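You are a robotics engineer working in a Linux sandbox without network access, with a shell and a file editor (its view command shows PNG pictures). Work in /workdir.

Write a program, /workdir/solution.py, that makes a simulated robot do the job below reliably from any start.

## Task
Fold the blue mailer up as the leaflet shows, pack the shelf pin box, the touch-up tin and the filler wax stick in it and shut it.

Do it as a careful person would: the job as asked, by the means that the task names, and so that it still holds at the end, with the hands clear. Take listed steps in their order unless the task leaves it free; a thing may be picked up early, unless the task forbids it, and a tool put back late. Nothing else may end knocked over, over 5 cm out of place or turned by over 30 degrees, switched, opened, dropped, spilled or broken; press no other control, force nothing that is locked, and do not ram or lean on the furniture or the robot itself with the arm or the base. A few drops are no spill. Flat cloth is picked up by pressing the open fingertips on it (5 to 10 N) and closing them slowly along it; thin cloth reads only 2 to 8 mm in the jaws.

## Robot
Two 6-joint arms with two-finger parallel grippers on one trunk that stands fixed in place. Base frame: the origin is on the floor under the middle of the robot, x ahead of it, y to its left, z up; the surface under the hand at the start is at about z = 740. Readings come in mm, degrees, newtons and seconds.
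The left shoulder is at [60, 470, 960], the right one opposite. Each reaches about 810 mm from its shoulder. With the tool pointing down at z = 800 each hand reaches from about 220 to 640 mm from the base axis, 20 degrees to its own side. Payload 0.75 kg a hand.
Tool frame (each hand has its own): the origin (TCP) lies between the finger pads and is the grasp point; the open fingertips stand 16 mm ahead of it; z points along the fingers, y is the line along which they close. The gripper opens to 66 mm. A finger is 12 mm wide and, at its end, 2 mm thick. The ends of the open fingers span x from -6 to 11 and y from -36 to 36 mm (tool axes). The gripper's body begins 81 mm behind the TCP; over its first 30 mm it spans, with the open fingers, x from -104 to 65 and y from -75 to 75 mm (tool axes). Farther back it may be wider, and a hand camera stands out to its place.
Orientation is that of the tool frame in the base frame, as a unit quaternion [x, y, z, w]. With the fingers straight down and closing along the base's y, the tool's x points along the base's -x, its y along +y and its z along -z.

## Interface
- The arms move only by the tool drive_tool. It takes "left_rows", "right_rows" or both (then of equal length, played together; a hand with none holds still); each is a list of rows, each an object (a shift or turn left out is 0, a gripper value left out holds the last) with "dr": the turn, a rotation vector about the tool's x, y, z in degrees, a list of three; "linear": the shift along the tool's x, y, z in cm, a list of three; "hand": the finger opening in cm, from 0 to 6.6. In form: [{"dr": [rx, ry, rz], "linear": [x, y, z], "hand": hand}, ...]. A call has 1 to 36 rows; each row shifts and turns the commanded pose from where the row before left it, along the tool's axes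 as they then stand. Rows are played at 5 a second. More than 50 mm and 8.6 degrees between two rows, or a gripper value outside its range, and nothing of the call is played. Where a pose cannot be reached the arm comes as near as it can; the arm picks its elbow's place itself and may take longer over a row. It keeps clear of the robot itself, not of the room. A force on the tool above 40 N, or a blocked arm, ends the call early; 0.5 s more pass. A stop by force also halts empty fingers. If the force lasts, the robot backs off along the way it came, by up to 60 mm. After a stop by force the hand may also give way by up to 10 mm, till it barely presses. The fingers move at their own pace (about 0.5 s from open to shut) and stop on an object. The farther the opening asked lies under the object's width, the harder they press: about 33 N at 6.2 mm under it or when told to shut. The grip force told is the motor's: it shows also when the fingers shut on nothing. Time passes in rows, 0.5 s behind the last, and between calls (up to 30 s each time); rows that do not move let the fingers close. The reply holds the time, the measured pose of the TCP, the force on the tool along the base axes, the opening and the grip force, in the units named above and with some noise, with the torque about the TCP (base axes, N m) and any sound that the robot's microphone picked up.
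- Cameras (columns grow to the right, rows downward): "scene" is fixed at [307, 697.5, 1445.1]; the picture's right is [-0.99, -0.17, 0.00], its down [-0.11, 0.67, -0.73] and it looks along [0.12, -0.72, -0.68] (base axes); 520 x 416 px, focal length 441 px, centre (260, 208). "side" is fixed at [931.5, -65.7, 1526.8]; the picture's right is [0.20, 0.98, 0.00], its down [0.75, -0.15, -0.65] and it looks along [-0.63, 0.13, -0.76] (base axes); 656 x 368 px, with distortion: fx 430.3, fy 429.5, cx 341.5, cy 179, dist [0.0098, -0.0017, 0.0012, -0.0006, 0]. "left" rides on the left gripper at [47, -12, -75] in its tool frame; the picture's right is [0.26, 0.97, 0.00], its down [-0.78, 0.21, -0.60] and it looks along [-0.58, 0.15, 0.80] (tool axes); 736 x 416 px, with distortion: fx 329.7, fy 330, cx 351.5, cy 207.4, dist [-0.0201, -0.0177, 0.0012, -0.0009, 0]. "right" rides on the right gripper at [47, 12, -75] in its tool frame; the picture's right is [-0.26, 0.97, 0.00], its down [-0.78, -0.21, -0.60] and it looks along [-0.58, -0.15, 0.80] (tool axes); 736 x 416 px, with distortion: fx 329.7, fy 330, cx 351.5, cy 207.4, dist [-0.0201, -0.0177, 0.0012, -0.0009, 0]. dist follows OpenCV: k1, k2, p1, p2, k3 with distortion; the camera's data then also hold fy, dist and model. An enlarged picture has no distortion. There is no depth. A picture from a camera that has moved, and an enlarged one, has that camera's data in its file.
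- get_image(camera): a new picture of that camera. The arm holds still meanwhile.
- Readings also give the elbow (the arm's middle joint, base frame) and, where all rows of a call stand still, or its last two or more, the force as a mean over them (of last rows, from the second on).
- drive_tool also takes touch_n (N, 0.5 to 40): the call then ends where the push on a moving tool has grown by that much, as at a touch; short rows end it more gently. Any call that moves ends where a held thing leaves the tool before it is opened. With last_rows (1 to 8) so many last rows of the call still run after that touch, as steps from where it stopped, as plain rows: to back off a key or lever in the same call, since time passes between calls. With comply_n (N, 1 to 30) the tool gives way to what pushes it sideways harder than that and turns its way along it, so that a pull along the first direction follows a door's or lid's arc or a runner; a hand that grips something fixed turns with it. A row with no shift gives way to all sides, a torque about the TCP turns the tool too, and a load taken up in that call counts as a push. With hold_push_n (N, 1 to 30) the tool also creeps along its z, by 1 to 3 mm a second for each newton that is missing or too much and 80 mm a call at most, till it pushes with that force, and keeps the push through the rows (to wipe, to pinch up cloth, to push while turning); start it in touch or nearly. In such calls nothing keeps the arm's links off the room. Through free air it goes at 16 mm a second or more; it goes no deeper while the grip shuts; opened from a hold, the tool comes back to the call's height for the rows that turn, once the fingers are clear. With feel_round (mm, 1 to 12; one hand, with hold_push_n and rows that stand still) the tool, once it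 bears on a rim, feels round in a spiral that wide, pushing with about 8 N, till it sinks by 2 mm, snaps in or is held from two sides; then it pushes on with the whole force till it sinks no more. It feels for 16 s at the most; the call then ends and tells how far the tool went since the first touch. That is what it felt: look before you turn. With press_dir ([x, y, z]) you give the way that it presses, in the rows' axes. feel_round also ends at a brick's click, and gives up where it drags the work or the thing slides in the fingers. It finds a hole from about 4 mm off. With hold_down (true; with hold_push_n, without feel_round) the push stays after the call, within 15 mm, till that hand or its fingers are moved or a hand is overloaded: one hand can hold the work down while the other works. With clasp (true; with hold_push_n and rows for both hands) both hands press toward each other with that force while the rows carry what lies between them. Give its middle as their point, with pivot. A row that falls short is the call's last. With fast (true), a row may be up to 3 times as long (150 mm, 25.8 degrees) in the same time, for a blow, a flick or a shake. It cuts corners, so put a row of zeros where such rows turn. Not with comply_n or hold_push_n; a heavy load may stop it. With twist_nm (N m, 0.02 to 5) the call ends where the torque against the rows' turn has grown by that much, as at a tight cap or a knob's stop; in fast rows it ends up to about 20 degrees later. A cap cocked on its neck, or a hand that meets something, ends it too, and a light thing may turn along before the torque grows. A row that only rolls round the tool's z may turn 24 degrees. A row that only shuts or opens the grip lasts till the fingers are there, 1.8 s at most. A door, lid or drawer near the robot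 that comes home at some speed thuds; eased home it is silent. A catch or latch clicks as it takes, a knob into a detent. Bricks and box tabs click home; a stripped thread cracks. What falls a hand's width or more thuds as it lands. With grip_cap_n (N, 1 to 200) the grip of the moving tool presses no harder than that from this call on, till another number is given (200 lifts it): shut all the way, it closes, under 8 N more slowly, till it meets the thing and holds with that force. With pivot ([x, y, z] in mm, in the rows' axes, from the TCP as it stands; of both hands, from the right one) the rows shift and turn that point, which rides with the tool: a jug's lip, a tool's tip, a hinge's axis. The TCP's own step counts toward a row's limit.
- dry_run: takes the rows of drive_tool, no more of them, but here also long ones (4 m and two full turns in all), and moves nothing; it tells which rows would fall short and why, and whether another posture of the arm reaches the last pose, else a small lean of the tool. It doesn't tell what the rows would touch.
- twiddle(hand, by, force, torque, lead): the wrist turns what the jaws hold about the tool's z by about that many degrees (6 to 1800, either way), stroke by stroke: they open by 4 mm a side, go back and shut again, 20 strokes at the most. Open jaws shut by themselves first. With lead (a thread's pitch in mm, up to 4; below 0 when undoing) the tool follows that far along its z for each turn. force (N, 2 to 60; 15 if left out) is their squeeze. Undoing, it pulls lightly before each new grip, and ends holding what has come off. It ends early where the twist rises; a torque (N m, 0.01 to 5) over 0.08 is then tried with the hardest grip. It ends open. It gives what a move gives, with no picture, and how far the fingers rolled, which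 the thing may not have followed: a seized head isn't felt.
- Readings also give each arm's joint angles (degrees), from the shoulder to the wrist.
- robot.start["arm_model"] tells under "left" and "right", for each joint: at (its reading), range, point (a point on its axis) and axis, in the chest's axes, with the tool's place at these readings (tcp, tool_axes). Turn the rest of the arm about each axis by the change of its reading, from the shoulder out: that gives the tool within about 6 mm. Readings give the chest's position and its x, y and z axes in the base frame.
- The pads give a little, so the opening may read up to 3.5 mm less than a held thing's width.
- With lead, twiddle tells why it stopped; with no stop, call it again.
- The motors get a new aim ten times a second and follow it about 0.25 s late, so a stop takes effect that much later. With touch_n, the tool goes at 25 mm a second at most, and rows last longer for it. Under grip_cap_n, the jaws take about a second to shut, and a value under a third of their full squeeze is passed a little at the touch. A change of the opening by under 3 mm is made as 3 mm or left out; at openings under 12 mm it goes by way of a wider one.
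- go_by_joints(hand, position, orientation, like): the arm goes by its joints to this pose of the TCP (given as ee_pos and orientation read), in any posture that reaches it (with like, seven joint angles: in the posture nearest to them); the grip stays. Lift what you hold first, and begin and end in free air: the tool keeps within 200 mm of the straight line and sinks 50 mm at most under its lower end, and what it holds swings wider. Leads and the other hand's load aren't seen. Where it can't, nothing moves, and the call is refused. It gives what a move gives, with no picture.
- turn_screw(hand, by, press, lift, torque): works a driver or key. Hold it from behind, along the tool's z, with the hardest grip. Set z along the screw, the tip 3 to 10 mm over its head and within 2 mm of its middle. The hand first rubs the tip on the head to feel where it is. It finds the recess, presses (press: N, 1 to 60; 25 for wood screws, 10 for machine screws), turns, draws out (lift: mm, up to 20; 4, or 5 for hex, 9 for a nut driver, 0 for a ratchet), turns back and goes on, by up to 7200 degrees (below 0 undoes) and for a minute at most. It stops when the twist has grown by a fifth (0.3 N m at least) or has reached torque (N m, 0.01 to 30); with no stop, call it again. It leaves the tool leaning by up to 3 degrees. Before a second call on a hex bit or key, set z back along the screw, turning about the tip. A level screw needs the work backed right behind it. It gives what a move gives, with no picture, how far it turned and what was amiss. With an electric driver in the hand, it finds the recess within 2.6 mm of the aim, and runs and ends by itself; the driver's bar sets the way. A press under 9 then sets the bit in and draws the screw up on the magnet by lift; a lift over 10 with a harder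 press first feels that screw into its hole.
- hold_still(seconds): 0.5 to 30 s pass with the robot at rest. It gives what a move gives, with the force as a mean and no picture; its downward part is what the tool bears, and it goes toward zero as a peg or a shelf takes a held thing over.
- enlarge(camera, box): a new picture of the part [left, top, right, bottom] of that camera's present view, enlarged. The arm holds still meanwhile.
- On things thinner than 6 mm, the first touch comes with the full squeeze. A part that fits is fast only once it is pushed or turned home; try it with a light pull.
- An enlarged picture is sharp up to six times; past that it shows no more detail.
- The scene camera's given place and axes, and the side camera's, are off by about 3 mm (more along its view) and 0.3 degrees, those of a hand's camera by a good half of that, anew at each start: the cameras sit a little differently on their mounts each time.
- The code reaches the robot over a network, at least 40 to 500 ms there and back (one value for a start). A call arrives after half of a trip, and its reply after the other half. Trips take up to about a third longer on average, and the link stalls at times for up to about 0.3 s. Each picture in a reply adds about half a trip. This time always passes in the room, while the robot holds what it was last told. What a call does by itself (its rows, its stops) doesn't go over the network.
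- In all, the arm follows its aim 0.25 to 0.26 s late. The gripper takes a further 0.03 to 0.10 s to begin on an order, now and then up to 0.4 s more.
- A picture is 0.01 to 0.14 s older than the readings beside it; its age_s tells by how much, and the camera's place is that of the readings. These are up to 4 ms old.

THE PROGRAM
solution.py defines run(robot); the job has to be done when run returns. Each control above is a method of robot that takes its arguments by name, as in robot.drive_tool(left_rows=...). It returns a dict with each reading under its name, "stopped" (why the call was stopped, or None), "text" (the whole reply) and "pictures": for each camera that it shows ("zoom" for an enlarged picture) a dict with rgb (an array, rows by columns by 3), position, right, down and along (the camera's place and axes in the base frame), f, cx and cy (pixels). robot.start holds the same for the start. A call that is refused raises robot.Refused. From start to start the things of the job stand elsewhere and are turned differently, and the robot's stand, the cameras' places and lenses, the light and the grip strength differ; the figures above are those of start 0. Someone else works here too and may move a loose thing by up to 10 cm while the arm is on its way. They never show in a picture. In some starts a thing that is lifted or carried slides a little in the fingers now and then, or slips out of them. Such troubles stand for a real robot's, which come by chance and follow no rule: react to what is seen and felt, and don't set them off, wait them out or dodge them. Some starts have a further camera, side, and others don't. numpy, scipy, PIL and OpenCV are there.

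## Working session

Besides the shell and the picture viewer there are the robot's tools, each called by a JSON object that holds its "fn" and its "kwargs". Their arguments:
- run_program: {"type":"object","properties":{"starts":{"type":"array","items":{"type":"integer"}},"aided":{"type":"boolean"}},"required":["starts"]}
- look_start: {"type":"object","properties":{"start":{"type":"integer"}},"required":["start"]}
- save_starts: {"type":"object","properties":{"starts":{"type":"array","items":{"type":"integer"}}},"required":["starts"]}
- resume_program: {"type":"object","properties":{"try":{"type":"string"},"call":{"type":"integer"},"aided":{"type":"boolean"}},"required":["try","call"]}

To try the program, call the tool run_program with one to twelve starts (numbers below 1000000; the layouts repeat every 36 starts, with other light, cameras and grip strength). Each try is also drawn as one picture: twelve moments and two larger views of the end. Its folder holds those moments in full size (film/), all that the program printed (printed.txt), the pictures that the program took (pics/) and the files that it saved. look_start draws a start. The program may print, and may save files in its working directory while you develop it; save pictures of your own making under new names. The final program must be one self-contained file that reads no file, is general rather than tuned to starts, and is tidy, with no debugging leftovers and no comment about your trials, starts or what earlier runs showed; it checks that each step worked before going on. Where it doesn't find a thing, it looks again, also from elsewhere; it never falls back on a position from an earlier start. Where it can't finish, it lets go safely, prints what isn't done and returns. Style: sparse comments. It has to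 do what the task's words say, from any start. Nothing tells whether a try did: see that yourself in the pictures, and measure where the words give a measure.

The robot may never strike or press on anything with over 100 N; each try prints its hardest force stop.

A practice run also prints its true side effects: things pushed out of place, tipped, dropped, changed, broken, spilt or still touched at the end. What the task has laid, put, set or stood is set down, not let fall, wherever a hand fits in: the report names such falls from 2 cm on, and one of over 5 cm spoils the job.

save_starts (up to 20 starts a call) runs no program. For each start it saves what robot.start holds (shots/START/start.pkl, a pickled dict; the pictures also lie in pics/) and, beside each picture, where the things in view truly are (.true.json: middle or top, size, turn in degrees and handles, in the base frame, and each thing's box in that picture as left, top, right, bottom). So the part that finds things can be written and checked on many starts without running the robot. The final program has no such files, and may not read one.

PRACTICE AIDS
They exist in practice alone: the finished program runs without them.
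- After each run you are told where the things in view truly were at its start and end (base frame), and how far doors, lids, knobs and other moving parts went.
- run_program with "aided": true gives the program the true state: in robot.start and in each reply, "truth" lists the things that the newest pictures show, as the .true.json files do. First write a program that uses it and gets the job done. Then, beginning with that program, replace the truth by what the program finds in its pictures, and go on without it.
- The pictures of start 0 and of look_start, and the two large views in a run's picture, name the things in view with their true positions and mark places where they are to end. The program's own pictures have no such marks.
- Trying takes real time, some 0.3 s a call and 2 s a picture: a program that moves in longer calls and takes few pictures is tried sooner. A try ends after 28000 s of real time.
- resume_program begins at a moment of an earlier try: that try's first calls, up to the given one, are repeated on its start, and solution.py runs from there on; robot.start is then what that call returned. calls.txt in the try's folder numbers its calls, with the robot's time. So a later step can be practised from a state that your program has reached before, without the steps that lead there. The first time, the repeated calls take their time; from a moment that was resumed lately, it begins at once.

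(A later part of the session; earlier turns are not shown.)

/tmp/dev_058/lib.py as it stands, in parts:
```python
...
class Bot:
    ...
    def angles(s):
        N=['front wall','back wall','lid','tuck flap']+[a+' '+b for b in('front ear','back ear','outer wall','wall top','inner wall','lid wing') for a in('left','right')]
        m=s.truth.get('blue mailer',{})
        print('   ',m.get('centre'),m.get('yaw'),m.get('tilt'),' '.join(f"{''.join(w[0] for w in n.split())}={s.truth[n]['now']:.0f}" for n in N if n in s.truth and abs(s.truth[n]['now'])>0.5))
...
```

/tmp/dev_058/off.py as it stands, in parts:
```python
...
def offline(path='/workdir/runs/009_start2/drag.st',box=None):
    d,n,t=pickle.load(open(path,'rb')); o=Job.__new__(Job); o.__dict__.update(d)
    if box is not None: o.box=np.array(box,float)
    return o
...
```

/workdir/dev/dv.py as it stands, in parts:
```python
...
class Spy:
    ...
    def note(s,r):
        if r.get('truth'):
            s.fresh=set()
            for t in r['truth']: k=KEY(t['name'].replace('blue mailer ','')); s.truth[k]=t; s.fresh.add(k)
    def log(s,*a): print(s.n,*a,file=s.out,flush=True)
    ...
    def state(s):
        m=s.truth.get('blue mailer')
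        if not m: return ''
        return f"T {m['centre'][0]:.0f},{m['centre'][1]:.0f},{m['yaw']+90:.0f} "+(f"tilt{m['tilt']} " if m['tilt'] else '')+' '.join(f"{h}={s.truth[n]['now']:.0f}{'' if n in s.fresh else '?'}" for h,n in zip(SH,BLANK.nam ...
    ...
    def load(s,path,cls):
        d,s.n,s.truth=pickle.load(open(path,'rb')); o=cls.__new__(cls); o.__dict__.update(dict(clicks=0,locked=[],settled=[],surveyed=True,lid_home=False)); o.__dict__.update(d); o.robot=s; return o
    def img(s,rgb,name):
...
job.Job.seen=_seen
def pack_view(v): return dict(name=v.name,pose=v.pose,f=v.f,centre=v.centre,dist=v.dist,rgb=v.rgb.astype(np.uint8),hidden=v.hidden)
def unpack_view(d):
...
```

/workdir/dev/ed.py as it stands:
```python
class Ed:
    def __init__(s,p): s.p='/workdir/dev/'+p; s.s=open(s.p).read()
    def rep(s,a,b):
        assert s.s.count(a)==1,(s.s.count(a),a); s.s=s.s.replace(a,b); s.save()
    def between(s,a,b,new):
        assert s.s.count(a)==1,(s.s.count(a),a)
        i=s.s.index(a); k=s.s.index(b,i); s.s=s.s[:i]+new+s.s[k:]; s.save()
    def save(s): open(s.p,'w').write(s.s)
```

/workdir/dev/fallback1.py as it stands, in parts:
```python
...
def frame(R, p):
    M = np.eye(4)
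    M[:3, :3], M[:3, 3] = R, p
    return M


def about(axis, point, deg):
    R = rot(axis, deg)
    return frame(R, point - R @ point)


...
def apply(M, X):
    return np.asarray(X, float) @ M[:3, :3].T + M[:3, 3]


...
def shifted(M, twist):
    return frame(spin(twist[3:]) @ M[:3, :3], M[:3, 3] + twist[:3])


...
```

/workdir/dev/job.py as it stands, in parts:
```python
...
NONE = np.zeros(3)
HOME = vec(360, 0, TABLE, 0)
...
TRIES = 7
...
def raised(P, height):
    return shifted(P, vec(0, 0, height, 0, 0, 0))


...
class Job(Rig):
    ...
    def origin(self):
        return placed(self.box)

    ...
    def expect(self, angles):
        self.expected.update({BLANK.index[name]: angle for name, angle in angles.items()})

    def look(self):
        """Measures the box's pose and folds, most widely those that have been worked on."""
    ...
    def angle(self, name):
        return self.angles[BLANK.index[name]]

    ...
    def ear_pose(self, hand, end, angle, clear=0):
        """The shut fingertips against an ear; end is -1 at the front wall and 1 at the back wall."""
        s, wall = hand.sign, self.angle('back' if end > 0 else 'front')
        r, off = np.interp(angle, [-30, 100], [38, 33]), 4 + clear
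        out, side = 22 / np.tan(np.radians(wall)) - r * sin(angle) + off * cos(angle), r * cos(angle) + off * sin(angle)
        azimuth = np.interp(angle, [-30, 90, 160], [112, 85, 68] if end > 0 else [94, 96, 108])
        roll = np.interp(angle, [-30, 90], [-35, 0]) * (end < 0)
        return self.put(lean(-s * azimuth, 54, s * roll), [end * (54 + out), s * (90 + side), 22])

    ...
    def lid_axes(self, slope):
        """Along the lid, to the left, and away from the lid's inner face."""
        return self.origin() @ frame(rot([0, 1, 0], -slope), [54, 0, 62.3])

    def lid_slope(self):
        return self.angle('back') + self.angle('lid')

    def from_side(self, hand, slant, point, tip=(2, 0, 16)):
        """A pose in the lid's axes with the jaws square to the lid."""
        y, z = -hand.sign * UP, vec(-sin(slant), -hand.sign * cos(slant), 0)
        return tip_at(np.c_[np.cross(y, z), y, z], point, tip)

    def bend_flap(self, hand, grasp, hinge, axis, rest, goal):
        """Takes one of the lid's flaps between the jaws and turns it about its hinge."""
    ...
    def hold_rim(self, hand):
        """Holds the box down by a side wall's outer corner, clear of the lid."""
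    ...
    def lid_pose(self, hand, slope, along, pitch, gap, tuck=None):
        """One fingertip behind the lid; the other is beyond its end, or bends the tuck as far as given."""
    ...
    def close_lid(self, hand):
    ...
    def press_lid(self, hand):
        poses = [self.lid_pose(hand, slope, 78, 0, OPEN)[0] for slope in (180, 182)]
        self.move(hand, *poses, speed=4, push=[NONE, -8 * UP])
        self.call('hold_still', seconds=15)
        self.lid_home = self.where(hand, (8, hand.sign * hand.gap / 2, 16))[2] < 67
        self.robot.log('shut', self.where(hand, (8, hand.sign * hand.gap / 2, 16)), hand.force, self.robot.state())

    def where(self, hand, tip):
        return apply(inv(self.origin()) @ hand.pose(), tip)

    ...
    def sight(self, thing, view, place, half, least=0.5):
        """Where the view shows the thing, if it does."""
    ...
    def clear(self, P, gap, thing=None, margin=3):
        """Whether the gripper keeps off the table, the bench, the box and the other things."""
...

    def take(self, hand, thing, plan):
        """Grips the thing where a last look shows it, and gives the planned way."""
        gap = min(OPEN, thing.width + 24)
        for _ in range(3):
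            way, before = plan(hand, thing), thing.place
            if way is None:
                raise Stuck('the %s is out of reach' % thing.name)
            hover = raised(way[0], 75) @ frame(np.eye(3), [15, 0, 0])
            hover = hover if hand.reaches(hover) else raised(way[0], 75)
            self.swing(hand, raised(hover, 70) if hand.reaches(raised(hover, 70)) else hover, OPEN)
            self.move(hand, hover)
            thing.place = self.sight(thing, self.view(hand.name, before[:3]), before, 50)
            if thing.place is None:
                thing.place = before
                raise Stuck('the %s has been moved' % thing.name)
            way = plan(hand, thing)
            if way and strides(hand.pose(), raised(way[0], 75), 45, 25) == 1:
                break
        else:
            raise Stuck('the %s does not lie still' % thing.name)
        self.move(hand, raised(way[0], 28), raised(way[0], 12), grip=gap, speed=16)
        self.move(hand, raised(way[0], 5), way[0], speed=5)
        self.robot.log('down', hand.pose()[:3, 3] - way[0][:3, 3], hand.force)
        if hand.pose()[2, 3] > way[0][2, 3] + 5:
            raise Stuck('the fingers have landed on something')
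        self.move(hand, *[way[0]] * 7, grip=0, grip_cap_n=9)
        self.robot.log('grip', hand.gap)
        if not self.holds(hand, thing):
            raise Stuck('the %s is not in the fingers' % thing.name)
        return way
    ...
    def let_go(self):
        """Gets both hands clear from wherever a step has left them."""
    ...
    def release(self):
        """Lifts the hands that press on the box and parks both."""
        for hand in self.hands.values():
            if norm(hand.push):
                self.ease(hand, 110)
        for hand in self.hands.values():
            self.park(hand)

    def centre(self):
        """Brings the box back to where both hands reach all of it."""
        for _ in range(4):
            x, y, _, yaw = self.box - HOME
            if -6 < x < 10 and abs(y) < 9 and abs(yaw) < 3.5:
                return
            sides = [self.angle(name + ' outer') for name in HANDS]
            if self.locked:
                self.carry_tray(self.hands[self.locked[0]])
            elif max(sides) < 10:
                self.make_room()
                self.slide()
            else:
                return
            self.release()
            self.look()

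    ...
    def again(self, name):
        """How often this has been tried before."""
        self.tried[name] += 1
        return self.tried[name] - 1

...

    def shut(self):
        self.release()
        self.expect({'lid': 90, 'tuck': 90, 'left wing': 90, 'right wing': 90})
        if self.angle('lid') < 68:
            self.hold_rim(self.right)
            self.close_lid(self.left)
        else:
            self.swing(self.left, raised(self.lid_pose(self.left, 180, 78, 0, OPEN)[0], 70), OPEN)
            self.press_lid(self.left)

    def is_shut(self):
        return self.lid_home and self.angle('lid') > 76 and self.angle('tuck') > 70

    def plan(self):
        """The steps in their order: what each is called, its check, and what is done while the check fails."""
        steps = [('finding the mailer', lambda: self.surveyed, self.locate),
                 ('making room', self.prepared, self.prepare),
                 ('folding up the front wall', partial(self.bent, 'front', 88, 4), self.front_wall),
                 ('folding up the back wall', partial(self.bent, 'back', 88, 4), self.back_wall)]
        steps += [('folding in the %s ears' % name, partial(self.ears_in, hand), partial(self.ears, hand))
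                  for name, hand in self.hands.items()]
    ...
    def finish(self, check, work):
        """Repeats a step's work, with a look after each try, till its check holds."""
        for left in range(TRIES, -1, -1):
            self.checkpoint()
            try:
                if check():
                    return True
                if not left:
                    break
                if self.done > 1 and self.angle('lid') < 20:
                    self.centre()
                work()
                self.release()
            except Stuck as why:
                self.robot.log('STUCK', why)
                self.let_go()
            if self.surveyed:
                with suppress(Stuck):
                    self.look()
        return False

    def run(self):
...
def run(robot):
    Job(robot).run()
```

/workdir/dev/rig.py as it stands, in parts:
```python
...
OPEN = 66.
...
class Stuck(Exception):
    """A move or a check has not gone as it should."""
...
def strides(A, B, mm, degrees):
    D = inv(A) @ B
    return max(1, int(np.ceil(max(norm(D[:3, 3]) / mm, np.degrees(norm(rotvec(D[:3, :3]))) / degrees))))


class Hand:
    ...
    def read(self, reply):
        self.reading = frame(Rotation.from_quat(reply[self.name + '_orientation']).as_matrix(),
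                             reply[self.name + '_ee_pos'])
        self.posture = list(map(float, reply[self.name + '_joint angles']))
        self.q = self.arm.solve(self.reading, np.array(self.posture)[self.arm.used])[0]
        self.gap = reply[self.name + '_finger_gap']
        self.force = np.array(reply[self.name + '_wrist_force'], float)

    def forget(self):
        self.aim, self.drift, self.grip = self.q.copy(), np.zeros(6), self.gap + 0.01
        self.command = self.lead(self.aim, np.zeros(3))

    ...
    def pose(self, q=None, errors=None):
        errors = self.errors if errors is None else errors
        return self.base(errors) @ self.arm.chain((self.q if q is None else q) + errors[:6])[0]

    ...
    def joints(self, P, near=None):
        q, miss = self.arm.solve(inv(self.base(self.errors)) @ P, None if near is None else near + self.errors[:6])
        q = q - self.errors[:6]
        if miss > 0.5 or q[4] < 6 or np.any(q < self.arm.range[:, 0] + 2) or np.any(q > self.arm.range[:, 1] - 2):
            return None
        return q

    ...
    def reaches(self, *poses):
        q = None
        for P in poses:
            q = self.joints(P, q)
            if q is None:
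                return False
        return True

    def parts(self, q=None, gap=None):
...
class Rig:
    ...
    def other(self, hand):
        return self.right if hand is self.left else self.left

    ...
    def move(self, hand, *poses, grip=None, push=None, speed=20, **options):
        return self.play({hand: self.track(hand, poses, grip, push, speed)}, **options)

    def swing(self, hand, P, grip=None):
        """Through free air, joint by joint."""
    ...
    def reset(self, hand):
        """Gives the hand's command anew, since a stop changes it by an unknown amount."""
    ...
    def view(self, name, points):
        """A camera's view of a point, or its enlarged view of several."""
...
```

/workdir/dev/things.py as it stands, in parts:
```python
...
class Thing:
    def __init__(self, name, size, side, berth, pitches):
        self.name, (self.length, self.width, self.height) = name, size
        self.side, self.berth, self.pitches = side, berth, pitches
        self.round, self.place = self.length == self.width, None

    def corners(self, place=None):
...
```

```bash
cd /workdir && cat dev/off.py; cat dev/fake.py | head -70; sed -n '/def close_lid/,/def where/p' dev/job.py
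```

```text
import sys; sys.path.insert(0,'/workdir/dev')
import pickle
from job import *
np.set_printoptions(precision=1,suppress=True,linewidth=200)
def offline(path='/workdir/runs/009_start2/drag.st',box=None):
    d,n,t=pickle.load(open(path,'rb')); o=Job.__new__(Job); o.__dict__.update(d)
    if box is not None: o.box=np.array(box,float)
    return o
def _samples():
    out=[]
    for o,eq in zip(BLANK.outline,BLANK.sides):
        lo,hi=o.min(0),o.max(0); g=np.stack(np.meshgrid(np.arange(lo[0],hi[0],3),np.arange(lo[1],hi[1],3)),-1).reshape(-1,2)
        g=g[(g@eq[:,:2].T+eq[:,2]).max(1)<=0]
        e=np.vstack([np.linspace(o[k-1],o[k],int(norm(o[k]-o[k-1])/2)+2) for k in range(len(o))]); g=np.vstack([g,e])
        out.append(np.vstack([np.c_[g,np.zeros(len(g))],np.c_[g,np.full(len(g),3.)]]))
    return out
SAMP=_samples(); PN=['f+','f-','rail','body','block','cam']
def A(**kw):
    a=FLAT.copy(); sh=[''.join(w[0] for w in n.split()) if ' ' in n else n for n in BLANK.names]
    for k,v in kw.items():
        for i,n in enumerate(sh):
            if n==k or (n[1:]==k and n[0] in 'lr' and n!='lid'): a[i]=v
    return a
def clear(P,gap,angles,lim=6,x=345,other=None):
    """P: tool pose in blank axes"""
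    F=BLANK.frames(vec(0,0,0,0),angles); res=[]
    for pn,X in zip(PN,gripper_parts(gap)):
        W=apply(P,X); eq=ConvexHull(W).equations
        if W[:,2].min()<lim: res.append((pn,'table',W[:,2].min()))
        for n,M,S in zip(BLANK.names,F,SAMP):
            d=(apply(M,S)@eq[:,:3].T+eq[:,3]).max(1).min()
            if d<lim: res.append((pn,n,d))
        D=np.vstack([np.linspace(a,b,8) for a in W for b in W])
        d=np.maximum(D[:,0]+x-172,D[:,2]-93).min()
        if d<lim+6: res.append((pn,'bench',d))
        if other is not None:
            for qn,Y in zip(PN,gripper_parts(other[1])):
                V=apply(other[0],Y); e2=ConvexHull(V).equations; D2=np.vstack([np.linspace(a,b,8) for a in V for b in V])
                d=min((D@e2[:,:3].T+e2[:,3]).max(1).min(),(D2@eq[:,:3].T+eq[:,3]).max(1).min())
                if d<lim+14: res.append((pn,'other '+qn,d))
    return '; '.join(f'{a}/{b} {d:.0f}' for a,b,d in res)
"""kinematic dry run of the whole plan: python3 dev/fake.py [state] [x y yaw]"""
import sys,os,runpy,traceback; sys.path.insert(0,'/workdir/dev'); os.makedirs('/tmp/fk',exist_ok=True); os.chdir('/tmp/fk')
import rig,job,dv,lay
from job import *
ext={}
PN=['f+','f-','rail','body','block','cam','wrist','fore','upper','foot']
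worst={}; near={}
def sep(A,B):
    n=np.vstack([A[1],-B[1],unit(B[0].mean(0)-A[0].mean(0))])
    return ((B[0]@n.T).min(0)-(A[0]@n.T).max(0)).max()
def hull(X): return X,ConvexHull(X).equations[:,:3]
BH=hull(BENCH)
def check(j,h,air):
    A=[hull(X) for X in h.parts()[:8]]; B=[hull(X) for X in j.other(h).parts()[:8]]
    st=[f for f in traceback.extract_stack() if f.filename.endswith('job.py')]
    key=' '.join(f'{f.name}:{f.lineno}' for f in st[-2:])
    def note(d,what,lim):
        k=key,what.split('/')[1] if what.split('/')[1] in ('bench','table','card') else ''
        if d<lim and d<worst.get(k,(1e9,))[0]: worst[k]=(round(d),h.name,what)
    pts=np.vstack([apply(M,X) for M,X in zip(BLANK.frames(j.box,j.angles),BLANK.grid)]) if air else None
    for a,X in zip(PN,A):
        d=sep(X,BH); note(d,a+'/bench',12)
        if d<near.get(key+h.name,(55,))[0] and a not in ('upper',): near[key+h.name]=(d,h.name,a,h.pose(),h.grip)
        if a[0]!='f' or a=='fore': note(X[0][:,2].min()-740,a+'/table',10)
        if air: e=ConvexHull(X[0]).equations; note((pts@e[:,:3].T+e[:,3]).max(1).min(),a+'/card',10)
        for b,Y in zip(PN,B):
            if norm(X[0].mean(0)-Y[0].mean(0))<350: note(sep(X,Y),a+'/'+b,12)
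def play(self,tracks,**o):
    air=any(f.name=='swing' for f in traceback.extract_stack())
    if air and any(f.name=='park' for f in traceback.extract_stack()): keep=self.angles.copy(); look(self,True)
    else: keep=self.angles
    for h,steps in tracks.items():
        for q,p,g in steps:
            e=ext.setdefault(h.name,[q.copy(),q.copy(),0]); e[0]=np.minimum(e[0],q); e[1]=np.maximum(e[1],q); e[2]=max(e[2],abs(q-h.aim).max())
            h.command=h.lead(q,p); h.q=q; h.grip=g; h.gap=max(g,8)
            check(self,h,air)
    self.angles=keep; self.clicks=2
    return {'stopped':None,'text':''}
def look(j,keep=False):
    for i,a in j.expected.items(): j.angles[i]=a
    if not keep: j.expected={}
rig.Rig.play=play; rig.Rig.call=lambda *a,**k:{'stopped':None,'text':''}
class V: hidden=np.zeros(3)
rig.Rig.view=lambda *a:V; Job.look=look; Job.sight=lambda j,t,v,p,*a:p; Job.holds=lambda *a:True
Job.set_crease=lambda j,h,pose,push,goal,r: j.move(h,pose(goal+4))
def let_go(j): traceback.print_exc(-4); raise SystemExit
Job.let_go=let_go
dv.Spy.log=lambda *a:None; dv.FAKE.append(1)
class R: start=lay.start(2); Refused=Exception
j=Job(dv.Spy(R)); T=lay.truth(2)
for h in j.hands.values(): h.q=h.aim=h.joints(rest_pose(h)); h.command=rest_pose(h)
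j.box=HOME.copy()
if len(sys.argv)>3: j.box[[0,1,3]]=[float(a) for a in sys.argv[-3:]]
for t in j.things: t.place=vec(*T[t.name]['centre'][:2],740,T[t.name]['yaw'])
j.done=1; j.surveyed=True
try: j.run()
finally:
    for k,e in ext.items(): print(k,e[0].round(),e[1].round(),'step',round(e[2],1))
    for k,v in worst.items(): print('CLOSE',k[0],v)
    import pickle; pickle.dump(near,open('/workdir/dev/near.pkl','wb'))
    if os.environ.get('NEAR'):
        for k,v in near.items(): print(k,round(v[0]),v[2],v[3][:3,3])
    def close_lid(self, hand):
        def follow(*stages, **options):
            poses, gaps = zip(*[self.lid_pose(hand, *stage) for stage in stages])
            self.move(hand, *poses, grip=gaps, **options)
            self.robot.log('lid', stages[-1][0], hand.gap, hand.force, self.clicks, self.robot.state())
            if norm(hand.force) > 28:
                raise Stuck('blocked')

        rest = self.lid_slope()
        start = shifted(self.lid_pose(hand, rest, 102, 0, 50)[0], np.r_[self.origin()[:3, :3] @ vec(20, 0, 0), NONE])
        self.swing(hand, start @ frame(np.eye(3), [0, 0, -90]), 50)
        self.move(hand, start, speed=12)
        follow(*[(slope, np.interp(slope, [30, 90], [102, 95]), 0, np.interp(slope, [45, 80], [40, OPEN]))
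                 for slope in np.linspace(rest, 100, 7)], speed=10)
        follow((112, 95, -3, OPEN), (124, 95, -7, OPEN), (136, 93, -10, OPEN), speed=6)
        follow((136, 92, -10, 44), (137, 90, -8, 44), speed=2)
        follow((138, 80, -2, 0, 68), (140, 70, 4, 0, 92), (143, 58, 12, 0, 126), speed=4)
        follow((148, 53, 13, 0, 125), (153, 49, 13, 0, 121), (158, 46, 13, 0, 117), speed=4)
        follow((160, 50, 12, OPEN), (166, 68, 5, OPEN), speed=4)
        holder = self.other(hand)
        P, aside = holder.pose(holder.aim), np.r_[self.origin()[:3, 1] * holder.sign, NONE]
        self.move(holder, P, raised(P, 4), raised(shifted(P, 25 * aside), 20), raised(shifted(P, 80 * aside), 70))
        follow((173, 76, 0, OPEN), speed=4)
        self.press_lid(hand)

    def press_lid(self, hand):
        poses = [self.lid_pose(hand, slope, 78, 0, OPEN)[0] for slope in (180, 182)]
        self.move(hand, *poses, speed=4, push=[NONE, -8 * UP])
        self.call('hold_still', seconds=15)
        self.lid_home = self.where(hand, (8, hand.sign * hand.gap / 2, 16))[2] < 67
        self.robot.log('shut', self.where(hand, (8, hand.sign * hand.gap / 2, 16)), hand.force, self.robot.state())

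    def where(self, hand, tip):
```

```bash
cd /workdir/dev && python3 - <<'E'
from ed import Ed
j=Ed('job.py')
j.between("    def close_lid(self, hand):","    def press_lid",'''    def close_lid(self, hand):
        def follow(*stages, speed, sink=0):
            """Gives how far the finger on the lid has stayed above its aim."""
            poses, gaps = zip(*[self.lid_pose(hand, *stage) for stage in stages])
            self.move(hand, *[raised(P, -sink) for P in poses], grip=gaps, speed=speed)
            self.robot.log('lid', stages[-1][0], round(sink, 1), hand.gap, hand.force, self.where(hand, (8, -hand.gap / 2, 16)), self.robot.state())
            if norm(hand.force) > 28:
                raise Stuck('the lid is blocked')
            return apply(hand.pose() - poses[-1], (8, hand.sign * gaps[-1] / 2, 16))[2]

        rest = self.lid_slope()
        start = shifted(self.lid_pose(hand, rest, 102, 0, 50)[0], np.r_[self.origin()[:3, :3] @ vec(20, 0, 0), NONE])
        self.swing(hand, start @ frame(np.eye(3), [0, 0, -90]), 50)
        self.move(hand, start, speed=12)
        follow(*[(slope, np.interp(slope, [30, 90], [102, 95]), 0, np.interp(slope, [45, 80], [40, OPEN]))
                 for slope in np.linspace(rest, 100, 7)], speed=10)
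        follow((112, 95, -3, OPEN), (124, 95, -7, OPEN), (136, 93, -10, OPEN), speed=6)
        follow((136, 92, -10, 44), (137, 90, -8, 44), speed=2)
        sink, lag = 0, follow((138, 80, -2, 0, 68), (140, 70, 4, 0, 92), (143, 58, 12, 0, 126), speed=4)
        # The tuck stays bent till its end is well below the front wall's rim.
        for stage in ((148, 53, 13, 0, 125), (153, 49, 13, 0, 121), (158, 48, 11, 0, 116), (163, 50, 8, 0, 108)):
            sink = np.clip(sink + 0.7 * lag, 0, 10)
            lag = follow(stage, speed=4, sink=sink)
        follow((164, 54, 7, OPEN), (166, 68, 4, OPEN), speed=4, sink=0.7 * sink)
        holder = self.other(hand)
        P, aside = holder.pose(holder.aim), np.r_[self.origin()[:3, 1] * holder.sign, NONE]
        self.move(holder, P, raised(P, 4), raised(shifted(P, 25 * aside), 20), raised(shifted(P, 80 * aside), 70))
        follow((173, 76, 0, OPEN), speed=4, sink=0.4 * sink)
        self.press_lid(hand)

''')
j.between("    def bend_tuck(self","    def bend_wing",'''    def tuck_grasp(self, hand):
        return self.from_side(hand, 17, [132, 42 * hand.sign, 0]) @ frame(rot([0, 0, 1], 180), [4, 0, 0])

    def bend_tuck(self, hand, goal):
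        self.bend_flap(hand, self.tuck_grasp(hand), (104.3, 0, 0), (0, -1, 0), self.angle('tuck'), goal)

    def open_lid(self, hand):
        """Bends the lid back by its tuck, so that it springs against the finger that shuts it."""
        grasp = about((0, -1, 0), vec(104.3, 0, 0), self.angle('tuck')) @ self.tuck_grasp(hand)
        self.bend_flap(hand, grasp, (0, 0, 0), (0, 1, 0), 0, self.angle('lid') + 75)

''')
E
cat > /tmp/t.py <<'E'
import sys; sys.path.insert(0,'/workdir/dev')
from off import *
j=offline('/workdir/runs/077_start54/s581.st')
for box in ((347,6,740,-1),(360,18,740,-14),(360,0,740,0),(345,0,740,6)):
  j.box=vec(*box)
  for hn in HANDS:
    h=j.hands[hn]
    j.angles[BLANK.index['lid']]=50; j.angles[BLANK.index['tuck']]=50
    grasp=about((0,-1,0),vec(104.3,0,0),50)@j.tuck_grasp(h); lid=j.lid_axes(140)
    at=lambda a,b=0: lid@about((0,1,0),vec(0,0,0),a)@grasp@frame(np.eye(3),[0,0,-b])
    q=None; out=[]
    for P in [raised(at(0,85),60),at(0,65)]+[at(a) for a in range(0,130,10)]+[at(70,70)]:
        q1=h.joints(P,q); out.append('-' if q1 is None else 'ok'); q=q1 if q1 is not None else q
        if box[0]==347 and q1 is not None and len(out) in (1,3,9,15): print('   ',P[:3,3],q1, round(min(X[:,0].min() for X in h.parts(q1,40)[:7])),round(min(X[:,2].min() for X in h.parts(q1,40)[:7])))
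    print(box,hn,' '.join(out))
E
python3 /tmp/t.py
```

```text
    [269.1 146.6 919.7] [ 39.7  24.  150.6 146.4  89.1 -99.1] 169 837
    [292.1  64.9 864.1] [ 49.5  39.7 132.4 156.2  86.3 -98.9] 192 781
    [400.5  63.  928.4] [ 34.7  25.7 114.4 120.   52.8  -8.7] 310 853
    [510.4  61.  866.6] [24.4 53.2 71.1 86.9 67.3 77.3] 434 785
(347, 6, 740, -1) left ok ok ok ok ok ok ok ok ok ok ok ok ok ok ok ok
    [ 264.2 -131.7  919.7] [ 46.5  24.4 150.3 152.1  88.2 -94.1] 157 837
    [290.1 -50.9 864.1] [ 54.   40.2 131.1 159.6  84.7 -93.7] 183 781
    [398.5 -52.8 928.4] [ 37.8  25.8 114.9 122.3  50.2  -5.4] 302 853
    [508.4 -54.7 866.6] [26.2 52.2 73.8 86.9 64.4 81.4] 429 785
(347, 6, 740, -1) right ok ok ok ok ok ok ok ok ok ok ok ok ok ok ok ok
(360, 18, 740, -14) left ok ok ok ok ok ok ok ok ok ok ok ok ok ok - ok
(360, 18, 740, -14) right - - - - - - ok ok ok ok ok ok ok ok ok ok
(360, 0, 740, 0) left ok ok ok ok ok ok ok ok ok ok ok ok ok ok ok ok
(360, 0, 740, 0) right ok ok ok ok ok ok ok ok ok ok ok ok ok ok ok ok
(345, 0, 740, 6) left ok ok ok ok ok ok ok ok ok ok ok ok ok ok ok ok
(345, 0, 740, 6) right ok ok ok ok ok ok ok ok ok ok ok ok ok ok ok ok
```

```bash
cd /workdir/dev && python3 - <<'E'
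from ed import Ed
j=Ed('job.py')
j.rep("""    def tuck_grasp(self, hand):
        return self.from_side(hand, 17,""","""    def tuck_grasp(self, hand, slant=17):
        return self.from_side(hand, slant,""")
j.rep("self.angle('tuck')) @ self.tuck_grasp(hand)\n","self.angle('tuck')) @ self.tuck_grasp(hand, 6)\n")
j.between("    def shut(self):","    def is_shut",'''    def shut(self):
        """Shuts the lid; if the tuck has stayed outside, the lid is first opened and the tuck bent anew."""
        hand, lid, tuck = self.left, self.angle('lid'), self.angle('tuck')
        self.release()
        self.expect({'lid': 90, 'tuck': 90, 'left wing': 90, 'right wing': 90})
        if lid > 68:
            self.swing(hand, raised(self.lid_pose(hand, 180, 78, 0, OPEN)[0], 70), OPEN)
            return self.press_lid(hand)
        self.hold_rim(self.right)
        if lid > 15:
            self.expect({'lid': -35, 'tuck': tuck})
            self.open_lid(hand)
        elif tuck < 54 and not self.again('tuck anew'):
            self.expect({'lid': lid, 'tuck': 59})
            self.bend_tuck(hand, 110)
        else:
            self.tried['tuck anew'] = 0
            self.close_lid(hand)

''')
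E
cat > /tmp/f2.py <<'E'
src=open('/workdir/dev/fake.py').read()
src=src.replace("try: j.run()","""for i,n in enumerate(BLANK.names): j.angles[i]=90*(i>0)
j.angles[BLANK.index['lid']]=50; j.angles[BLANK.index['tuck']]=50
try:
    for k in range(3):
        j.shut(); j.release(); j.look(); print(j.angle('lid'),j.angle('tuck'))""")
exec(src)
E
for b in "347 6 -1" "360 18 -10" "345 0 6"; do echo "# $b"; python3 /tmp/f2.py $b 2>&1 | tail -16; done
```

```text
# 347 6 -1
-35.0 50.0
-35.0 59.0
90.0 90.0
right [ 29.  -9.  85.  -4.  33. -37.] [ 40.  27. 127.  87. 109.  -5.] step 5.8
left [ 20.  -9.  66.  -4.  17. -97.] [ 55.  58. 143. 138. 109.  73.] step 6.7
# 360 18 -10
  File "<string>", line 60, in <module>
  File "/workdir/dev/job.py", line 1058, in shut
    self.open_lid(hand)
    ~~~~~~~~~~~~~^^^^^^
  File "/workdir/dev/job.py", line 460, in open_lid
    self.bend_flap(hand, grasp, (0, 0, 0), (0, 1, 0), 0, self.angle('lid') + 75)
    ~~~~~~~~~~~~~~^^^^^^^^^^^^^^^^^^^^^^^^^^^^^^^^^^^^^^^^^^^^^^^^^^^^^^^^^^^^^^
  File "/workdir/dev/job.py", line 445, in bend_flap
    self.move(hand, *[at(angle) for angle in np.linspace(rest, goal, 9)[1:]], speed=15)
    ~~~~~~~~~^^^^^^^^^^^^^^^^^^^^^^^^^^^^^^^^^^^^^^^^^^^^^^^^^^^^^^^^^^^^^^^^^^^^^^^^^^
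  File "/workdir/dev/rig.py", line 199, in move
    return self.play({hand: self.track(hand, poses, grip, push, speed)}, **options)
                            ~~~~~~~~~~^^^^^^^^^^^^^^^^^^^^^^^^^^^^^^^^
  File "/workdir/dev/rig.py", line 193, in track
    raise Stuck('the %s hand does not reach' % hand.name)
rig.Stuck: the left hand does not reach
# 345 0 6
-35.0 50.0
-35.0 59.0
90.0 90.0
right [ 25.  -9.  85.  -4.  39. -36.] [ 40.  30. 120.  77. 109.  -9.] step 5.4
left [  22.   -9.   73.   -4.   15. -100.] [ 58.  52. 148. 152. 109.  65.] step 6.9
```

```bash
cd /workdir/dev && python3 - <<'E'
from ed import Ed
j=Ed('job.py')
j.rep("0, self.angle('lid') + 75)","0, self.angle('lid') + 62)")
j.rep("self.expect({'lid': -35, 'tuck': tuck})","self.expect({'lid': -30, 'tuck': tuck})")
j.rep("""        roll = np.interp(angle, [-30, 90], [-35, 0]) * (end < 0)
""","""        azimuth += max(s * self.box[3], 0) * (end < 0)
        roll = np.interp(angle, [-30, 90], [-35, 0]) * (end < 0)
""")
j.rep("""    def take(self, hand, thing, plan):""","""    def hover(self, hand, thing, P):
        \"\"\"A pose short of the grasp P from which the hand's camera sees the thing.\"\"\"
        poses = P @ frame(np.eye(3), [15, 0, -75]), raised(P, 75) @ frame(np.eye(3), [15, 0, 0])
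        return next((H for H in poses if hand.reaches(H) and self.clear(H, OPEN, thing)), raised(P, 75))

    def take(self, hand, thing, plan):""")
j.between("            hover = raised(way[0], 75) @ frame","                break\n        else:\n            raise Stuck('the %s does not lie","""            hover = self.hover(hand, thing, way[0])
            self.swing(hand, raised(hover, 70) if hand.reaches(raised(hover, 70)) else hover, OPEN)
            self.move(hand, hover)
            seen = self.sight(thing, self.view(hand.name, before[:3]), before, 50)
            if seen is not None:
                thing.place = seen
            elif norm(before[:2] - thing.missed) > 8:
                thing.missed = before[:2]
                raise Stuck('the %s is no longer seen' % thing.name)
            way = plan(hand, thing)
            if way and strides(hand.pose(), self.hover(hand, thing, way[0]), 40, 25) == 1:
""")
j.rep("    def centre(self):","    def centre(self, slack):")
j.rep("x, y, _, yaw = self.box - HOME\n","x, y, _, yaw = (self.box - HOME) / slack\n")
j.rep("""        for left in range(TRIES, -1, -1):
""","""        slack = 1
        for left in range(TRIES, -1, -1):
""")
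j.rep("                    self.centre()\n","                    self.centre(slack)\n")
j.rep("""            except Stuck as why:
                self.robot.log('STUCK', why)
""","""            except Stuck as trouble:
                self.robot.log('STUCK', trouble)
                slack = 0.6 if 'reach' in str(trouble) else 1
""")
t=Ed('things.py')
t.rep("""        self.round, self.place = self.length == self.width, None
""","""        self.round, self.place, self.missed = self.length == self.width, None, np.inf
""")
d=Ed('dv.py')
d.rep("o.__dict__.update(d); o.robot=s; return o","o.__dict__.update(d); o.robot=s; [t.__dict__.setdefault('missed',np.inf) for t in o.things]; return o")
d.rep("rgb=v.rgb.astype(np.uint8),hidden","rgb=np.clip(v.rgb,0,255).astype(np.uint8),hidden")
E
sed -n '/def hover/,/def drag/p' job.py; cd ..; python3 dev/fake.py 2>&1 | tail -22 | cut -c1-110; for b in "360 18 -10" "352 0 -14"; do python3 /tmp/f2.py $b 2>&1 | tail -4; done
cat > solution.py <<'E'
import sys; sys.path.insert(0,'/workdir/dev')
from dv import *
from job import *
def run(robot):
    spy=Spy(robot); j=spy.load('/workdir/runs/077_start54/s604.st',Job)
    spy.truth={}; spy.note(robot.start)
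    for h in j.hands.values(): h.read(robot.start); h.forget(); j.reset(h)
    j.let_go(); j.lid_home=False; j.done=len(j.plan())-1
    j.box=vec(355,3,740,-3)
    j.expect({'lid': 90, 'tuck': 90, 'left wing': 90, 'right wing': 90}); j.look()
    j.run()
E
```

```text
    def hover(self, hand, thing, P):
        """A pose short of the grasp P from which the hand's camera sees the thing."""
        poses = P @ frame(np.eye(3), [15, 0, -75]), raised(P, 75) @ frame(np.eye(3), [15, 0, 0])
        return next((H for H in poses if hand.reaches(H) and self.clear(H, OPEN, thing)), raised(P, 75))

    def take(self, hand, thing, plan):
        """Grips the thing where a last look shows it, and gives the planned way."""
        gap = min(OPEN, thing.width + 24)
        for _ in range(3):
            way, before = plan(hand, thing), thing.place
            if way is None:
                raise Stuck('the %s is out of reach' % thing.name)
            hover = self.hover(hand, thing, way[0])
            self.swing(hand, raised(hover, 70) if hand.reaches(raised(hover, 70)) else hover, OPEN)
            self.move(hand, hover)
            seen = self.sight(thing, self.view(hand.name, before[:3]), before, 50)
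            if seen is not None:
                thing.place = seen
            elif norm(before[:2] - thing.missed) > 8:
                thing.missed = before[:2]
                raise Stuck('the %s is no longer seen' % thing.name)
            way = plan(hand, thing)
            if way and strides(hand.pose(), self.hover(hand, thing, way[0]), 40, 25) == 1:
                break
        else:
            raise Stuck('the %s does not lie still' % thing.name)
        self.move(hand, raised(way[0], 28), raised(way[0], 12), grip=gap, speed=16)
        self.move(hand, raised(way[0], 5), way[0], speed=5)
        self.robot.log('down', hand.pose()[:3, 3] - way[0][:3, 3], hand.force)
        if hand.pose()[2, 3] > way[0][2, 3] + 5:
            raise Stuck('the fingers have landed on something')
        self.move(hand, *[way[0]] * 7, grip=0, grip_cap_n=9)
        self.robot.log('grip', hand.gap)
        if not self.holds(hand, thing):
            raise Stuck('the %s is not in the fingers' % thing.name)
        return way

    def drag(self, hand, thing, goal):
NoneType: None
left [  -4.  -18.   37.  -46.   12. -156.] [ 63.  64. 149. 133. 111. 140.] step 13.9
right [   7.   -9.   54.  -19.   19. -155.] [ 61.  60. 141. 132. 109. 140.] step 11.3
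CLOSE front_wall:921 push_front:217 (12, 'left', 'block/block')
CLOSE front_wall:921 push_front:218 (10, 'left', 'block/block')
CLOSE back_wall:935 fold_back:274 (6, 'left', 'rail/table')
CLOSE back_wall:935 fold_back:277 (9, 'left', 'rail/table')
CLOSE release:877 park:554 (10, 'left', 'f+/card')
CLOSE roll_side:379 follow:353 (6, 'right', 'rail/cam')
CLOSE side_wall:991 seat_tabs:389 (6, 'right', 'rail/cam')
CLOSE side_wall:991 seat_tabs:398 (10, 'right', 'rail/cam')
CLOSE side_wall:991 seat_tabs:409 (10, 'left', 'rail/cam')
CLOSE side_wall:992 ease:122 (10, 'left', 'cam/rail')
-30.0 59.0
90.0 90.0
right [ 35.  -9.  85.  -4.  24. -40.] [ 44.  27. 132. 101. 109.   4.] step 8.1
left [ 18.  -9.  56.  -4.  24. -90.] [ 50.  61. 132. 120. 109.  71.] step 6.9
-30.0 59.0
90.0 90.0
right [ 36.  -9.  85.  -4.  21. -50.] [ 45.  24. 139. 114. 109.   4.] step 10.2
left [ 21.  -9.  47.  -4.  27. -91.] [ 51.  66. 127. 117. 109.  77.] step 6.9
```

{"fn": "resume_program", "kwargs": {"try": "076_start54", "call": 603, "aided": true}}

```text
start 54: the program ran to its end; ended at 1667 s after 85 calls; force stops 0; side effects: none; picture: runs/080_start54/film.png
truly, at the start (base frame, mm): blue mailer middle [325.0, 136.0, 741.0], turned -69.0 degrees; shelf pin box middle [388.0, 353.0, 749.0], turned -87.0 degrees; blue mailer inside top [328.0, 138.0, 743.0], turned -69.0 degrees; touch-up tin middle [495.0, 415.0, 749.0], turned -110.0 degrees; filler wax stick middle [468.0, -152.0, 748.0], turned -37.0 degrees; blue mailer right front ear middle [287.0, 0.0, 741.0], turned to -0.0 degrees (shut 90.0, open 0.0); blue mailer right outer wall middle [369.0, 20.0, 741.0], turned to -0.0 degrees (shut 90.0, open 0.0); blue mailer left inner wall middle [256.0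, 315.0, 741.0], turned to 0.0 degrees (shut 90.0, open 0.0); blue mailer left back ear middle [362.0, 272.0, 741.0], turned to 0.0 degrees (shut 90.0, open 0.0); blue mailer right wall top middle [381.0, -11.0, 741.0], turned to 0.0 degrees (shut 90.0, open 0.0); blue mailer left wall top middle [268.0, 284.0, 741.0], turned to 0.0 degrees (shut 90.0, open 0.0); blue mailer front wall middle [246.0, 106.0, 741.0], turned to 0.0 degrees (shut 90.0, open 0.0); blue mailer left outer wall middle [280.0, 252.0, 741.0], turned to -0.0 degrees (shut 90.0, open 0.0); blue mailer right inner wall middle [393.0, -42.0, 741.0], turned to 0.0 degrees (shut 90.0, open 0.0); blue mailer left lid wing middle [444.0, 294.0, 741.0], turned to 0.0 degrees (shut 90.0, open 0.0); blue mailer right back ear middle [443.0, 60.0, 741.0], turned to 0.0 degrees (shut 90.0, open 0.0)
truly, at the end (base frame, mm): blue mailer middle [349.0, 0.0, 741.0], turned -90.0 degrees; shelf pin box middle [351.0, 36.0, 752.0], turned 180.0 degrees; blue mailer right wall top middle [349.0, -91.0, 802.0], turned to 93.6 degrees (shut 90.0, open 0.0); blue mailer left wall top middle [349.0, 90.0, 803.0], turned to 88.0 degrees (shut 90.0, open 0.0); blue mailer right outer wall middle [349.0, -94.0, 772.0], turned to 89.6 degrees (shut 90.0, open 0.0); blue mailer right lid wing middle [350.0, -81.0, 778.0], turned to 94.4 degrees (shut 90.0, open 0.0); blue mailer left front ear middle [318.0, 90.0, 771.0], turned to 89.5 degrees (shut 90.0, open 0.0); blue mailer left outer wall middle [349.0, 93.0, 772.0], turned to 89.5 degrees (shut 90.0, open 0.0); blue mailer left lid wing middle [350.0, 82.0, 778.0], turned to 89.0 degrees (shut 90.0, open 0.0); blue mailer right inner wall middle [349.0, -87.0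, 772.0], turned to 85.7 degrees (shut 90.0, open 0.0); blue mailer left inner wall middle [349.0, 86.0, 773.0], turned to 91.3 degrees (shut 90.0, open 0.0)
truly, parts that move: blue mailer right front ear turns from 90 (shut) to 0 (open) degrees: -0 at the start, -0 to 89.8 on the way, 89.8 at the end; blue mailer right outer wall turns from 90 (shut) to 0 (open) degrees: -0 at the start, -0 to 90.4 on the way, 89.6 at the end; blue mailer left inner wall turns from 90 (shut) to 0 (open) degrees: 0 at the start, 0 to 91.3 on the way, 91.3 at the end; blue mailer left back ear turns from 90 (shut) to 0 (open) degrees: 0 at the start, 0 to 89.5 on the way, 89.5 at the end; blue mailer right wall top turns from 90 (shut) to 0 (open) degrees: 0 at the start, 0 to 94.5 on the way, 93.6 at the end; blue mailer left wall top turns from 90 (shut) to 0 (open) degrees: 0 at the start, 0 to 90.2 on the way, 88 at the end; blue mailer front wall turns from 90 (shut) to 0 (open) degrees: 0 at the start, 0 to 91.3 on the way, 89.2 at the end; blue mailer left outer wall turns from 90 (shut) to 0 (open) degrees: -0 at the start, -0 to 89.7 on the way, 89.5 at the end
```

```bash
cd /workdir && sed -E 's/ (rt|ri|lt|li|front|back|rfe|lfe|lbe|rbe)=[-0-9]+//g' runs/080_start54/log.txt | cut -c1-170
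```

```text
610 LOOK v1 [347.4   6.5  -1.6] 0.84 lid=49 tuck=53 lw=92 rw=93 err [1.4 0.5 0.4] !rt:94 !ri:86
610 == shutting the lid
616 flap 1.8 [-4.1  5.7  5.4] T 346,6,-2 lid=51 tuck=53 lw=93 rw=94
617 bent 1.8 [-7.1  4.6  3.6] T 346,6,-2 lid=-56 tuck=50 lw=93 rw=94
627 LOOK v2 [347.6   7.3  -1.8] 0.78 lid=-6 tuck=51 lw=92 rw=94 err [1.6 0.3 0.2] !rt:94 !ri:86
637 LOOK v3 [356.2  -1.1  -2.4] 0.63  err [1.2 0.9 0.6] !tuck:66 !rt:94 !ri:86
643 flap 1.8 [-3.2  5.2  3.1] T 355,-1,-3 lid=-8 tuck=56 rw=94
644 bent 3.1 [-11.4   7.8   9.7] T 367,-5,-10 lid=15 tuck=86 rw=94
654 LOOK v4 [369.1  -0.8  -9.7] 0.78 lid=2 tuck=64 lw=91 rw=94 err [2.1 1.2 0.3] !rt:94 !ri:86
664 LOOK v5 [358.6  -1.4  -1.3] 0.80  err [ 1.6  0.6 -0.3] !rt:94 !ri:86
670 lid 100.0 0 65.5 [ 6.9 -7.4 -0.6] [-25.9  19.8 159. ] T 357,-2,-2 lid=20 tuck=73 rw=94
671 lid 136 0 65.8 [ 1.8 -0.4  2.2] [-74.1  21.3 141.3] T 357,-2,-2 lid=42 tuck=66 rw=94
672 lid 137 0 44.1 [ 7.3 -5.8 -0.9] [-52.8  20.7 134.3] T 357,-2,-2 lid=43 tuck=65 rw=94
673 lid 143 0 43.0 [-1.   0.5  5.4] [-37.2  19.4  92.2] T 357,-2,-2 lid=54 tuck=117 rw=94
674 lid 148 1.7 46.5 [-1.3 -0.1  5. ] [-39.   19.2  82.5] T 357,-2,-2 lid=60 tuck=118 rw=94
675 lid 153 2.5 50.0 [-1.1  1.1  8.2] [-40.2  18.8  76.9] T 357,-2,-2 lid=62 tuck=117 rw=94
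676 lid 158 4.4 53.9 [-5.8  6.3  5.9] [-43.9  18.3  72.7] T 357,-2,-2 lid=66 tuck=113 rw=94
677 lid 163 5.8 54.2 [-4.3  5.8  6.1] [-47.   18.3  71.6] T 357,-2,-2 lid=70 tuck=110 rw=94
678 lid 166 4.1 66.1 [ 6.1 -5.3 -1.2] [-71.7  21.4  77.1] T 357,-2,-1 lid=71 tuck=103 rw=94
680 lid 173 2.3 66.1 [-3.   4.7  2.7] [-85.2  20.5  74.7] T 349,-1,0 lid=79 tuck=99 rw=94
682 shut [-23.6  23.4  60.8] [ 0.5  0.7 11.6] T 349,0,0 rw=94
689 LOOK v6 [350.2   0.5   0.1] 0.77 lid=88 tuck=87 lw=90 rw=75 err [1.2 0.5 0.1] !rw:94 !rt:94 !ri:86
```

```bash
cd /workdir/dev && python3 - <<'E'
from ed import Ed
j=Ed('job.py')
j.between("    def shut(self):","    def is_shut",'''    def shut(self):
        """Shuts the lid; if it has stayed half open, it is first opened again."""
        self.release()
        self.expect({'lid': 90, 'tuck': 90, 'left wing': 90, 'right wing': 90})
        if self.angle('lid') > 68:
            self.swing(self.left, raised(self.lid_pose(self.left, 180, 76, 0, OPEN)[0], 70), OPEN)
            return self.press_lid(self.left)
        self.hold_rim(self.right)
        if self.angle('lid') > 15:
            self.expect({'lid': -20, 'tuck': self.angle('tuck')})
            self.open_lid(self.left)
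        else:
            self.close_lid(self.left)

''')
j.rep("""        self.bend_flap(hand, grasp, (0, 0, 0), (0, 1, 0), 0, self.angle('lid') + 62)
""","""        far = hand.reaches(self.lid_axes(6) @ grasp)
        self.bend_flap(hand, grasp, (0, 0, 0), (0, 1, 0), 0, self.lid_slope() - (10 if far else 28))
""")
j.rep("follow((164, 54, 7, OPEN), (166, 68, 4, OPEN), speed=4","follow((164, 54, 7, OPEN), (166, 76, 3, OPEN), speed=4")
j.rep("self.lid_pose(hand, slope, 78, 0, OPEN)[0] for slope in (180, 182)","self.lid_pose(hand, slope, 76, 0, OPEN)[0] for slope in (180, 182)")
j.rep("if self.done > 1 and self.angle('lid') < 20:","if self.done > 1 and self.angle('lid') < (-35 if self.locked else 20):")
E
cd ..; sed -i 's/for k in range(3)/for k in range(2)/' /tmp/f2.py; for b in "360 18 -10" "347 6 -1"; do python3 /tmp/f2.py $b 2>&1 | tail -5; done
```

```text
-20.0 50.0
90.0 90.0
right [ 35.  -9.  85.  -4.  24. -40.] [ 44.  27. 132. 101. 109.   4.] step 8.1
left [ 19.  -9.  60.  -4.  24. -90.] [ 50.  61. 132. 119. 109.  71.] step 6.9
-20.0 50.0
90.0 90.0
right [ 29.  -9.  85.  -4.  33. -37.] [ 40.  27. 127.  87. 109.  -5.] step 5.8
left [ 21.  -9.  71.  -4.  17. -97.] [ 56.  60. 143. 138. 109.  79.] step 6.7
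CLOSE open_lid:462 bend_flap:446 (7, 'left', 'block/table')
```

{"fn": "resume_program", "kwargs": {"try": "076_start54", "call": 603, "aided": true}}

```text
start 54: the program ran to its end; ended at 1594 s after 48 calls; force stops 0; side effects: none; picture: runs/081_start54/film.png
truly, at the start (base frame, mm): blue mailer middle [325.0, 136.0, 741.0], turned -69.0 degrees; shelf pin box middle [388.0, 353.0, 749.0], turned -87.0 degrees; blue mailer inside top [328.0, 138.0, 743.0], turned -69.0 degrees; touch-up tin middle [495.0, 415.0, 749.0], turned -110.0 degrees; filler wax stick middle [468.0, -152.0, 748.0], turned -37.0 degrees; blue mailer right front ear middle [287.0, 0.0, 741.0], turned to -0.0 degrees (shut 90.0, open 0.0); blue mailer right outer wall middle [369.0, 20.0, 741.0], turned to -0.0 degrees (shut 90.0, open 0.0); blue mailer left inner wall middle [256.0, 315.0, 741.0], turned to 0.0 degrees (shut 90.0, open 0.0); blue mailer left back ear middle [362.0, 272.0, 741.0], turned to 0.0 degrees (shut 90.0, open 0.0); blue mailer right wall top middle [381.0, -11.0, 741.0], turned to 0.0 degrees (shut 90.0, open 0.0); blue mailer left wall top middle [268.0, 284.0, 741.0], turned to 0.0 degrees (shut 90.0, open 0.0); blue mailer front wall middle [246.0, 106.0, 741.0], turned to 0.0 degrees (shut 90.0, open 0.0); blue mailer left outer wall middle [280.0, 252.0, 741.0], turned to -0.0 degrees (shut 90.0, open 0.0); blue mailer right inner wall middle [393.0, -42.0, 741.0], turned to 0.0 degrees (shut 90.0, open 0.0); blue mailer left lid wing middle [444.0, 294.0, 741.0], turned to 0.0 degrees (shut 90.0, open 0.0); blue mailer right back ear middle [443.0, 60.0, 741.0], turned to 0.0 degrees (shut 90.0, open 0.0)
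truly, at the end (base frame, mm): blue mailer middle [344.0, 11.0, 741.0], turned -92.0 degrees; shelf pin box middle [349.0, 47.0, 752.0], turned 178.0 degrees; blue mailer left wall top middle [347.0, 101.0, 803.0], turned to 89.9 degrees (shut 90.0, open 0.0); blue mailer right wall top middle [342.0, -79.0, 802.0], turned to 93.5 degrees (shut 90.0, open 0.0); blue mailer left outer wall middle [347.0, 105.0, 772.0], turned to 89.5 degrees (shut 90.0, open 0.0); blue mailer left lid wing middle [348.0, 92.0, 778.0], turned to 92.3 degrees (shut 90.0, open 0.0); blue mailer left inner wall middle [347.0, 97.0, 773.0], turned to 89.4 degrees (shut 90.0, open 0.0); blue mailer right outer wall middle [341.0, -82.0, 772.0], turned to 89.6 degrees (shut 90.0, open 0.0); blue mailer right lid wing middle [343.0, -69.0, 778.0], turned to 94.4 degrees (shut 90.0, open 0.0); blue mailer right inner wall middle [342.0, -75.0, 772.0], turned to 85.9 degrees (shut 90.0, open 0.0); blue mailer lid middle [345.0, 11.0, 800.0], turned to 91.4 degrees (shut 90.0, open 0.0)
truly, parts that move: blue mailer right front ear turns from 90 (shut) to 0 (open) degrees: -0 at the start, -0 to -0 on the way, -0 at the end; blue mailer right outer wall turns from 90 (shut) to 0 (open) degrees: -0 at the start, -0 to 90.3 on the way, 89.6 at the end; blue mailer left inner wall turns from 90 (shut) to 0 (open) degrees: 0 at the start, 0 to 89.4 on the way, 89.4 at the end; blue mailer left back ear turns from 90 (shut) to 0 (open) degrees: 0 at the start, 0 to 89.5 on the way, 89.5 at the end; blue mailer right wall top turns from 90 (shut) to 0 (open) degrees: 0 at the start, 0 to 94.6 on the way, 93.5 at the end; blue mailer left wall top turns from 90 (shut) to 0 (open) degrees: 0 at the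 start, 0 to 90 on the way, 89.9 at the end; blue mailer front wall turns from 90 (shut) to 0 (open) degrees: 0 at the start, 0 to 90.9 on the way, 89.2 at the end; blue mailer left outer wall turns from 90 (shut) to 0 (open) degrees: -0 at the start, -0 to 89.6 on the way, 89.5 at the end
```

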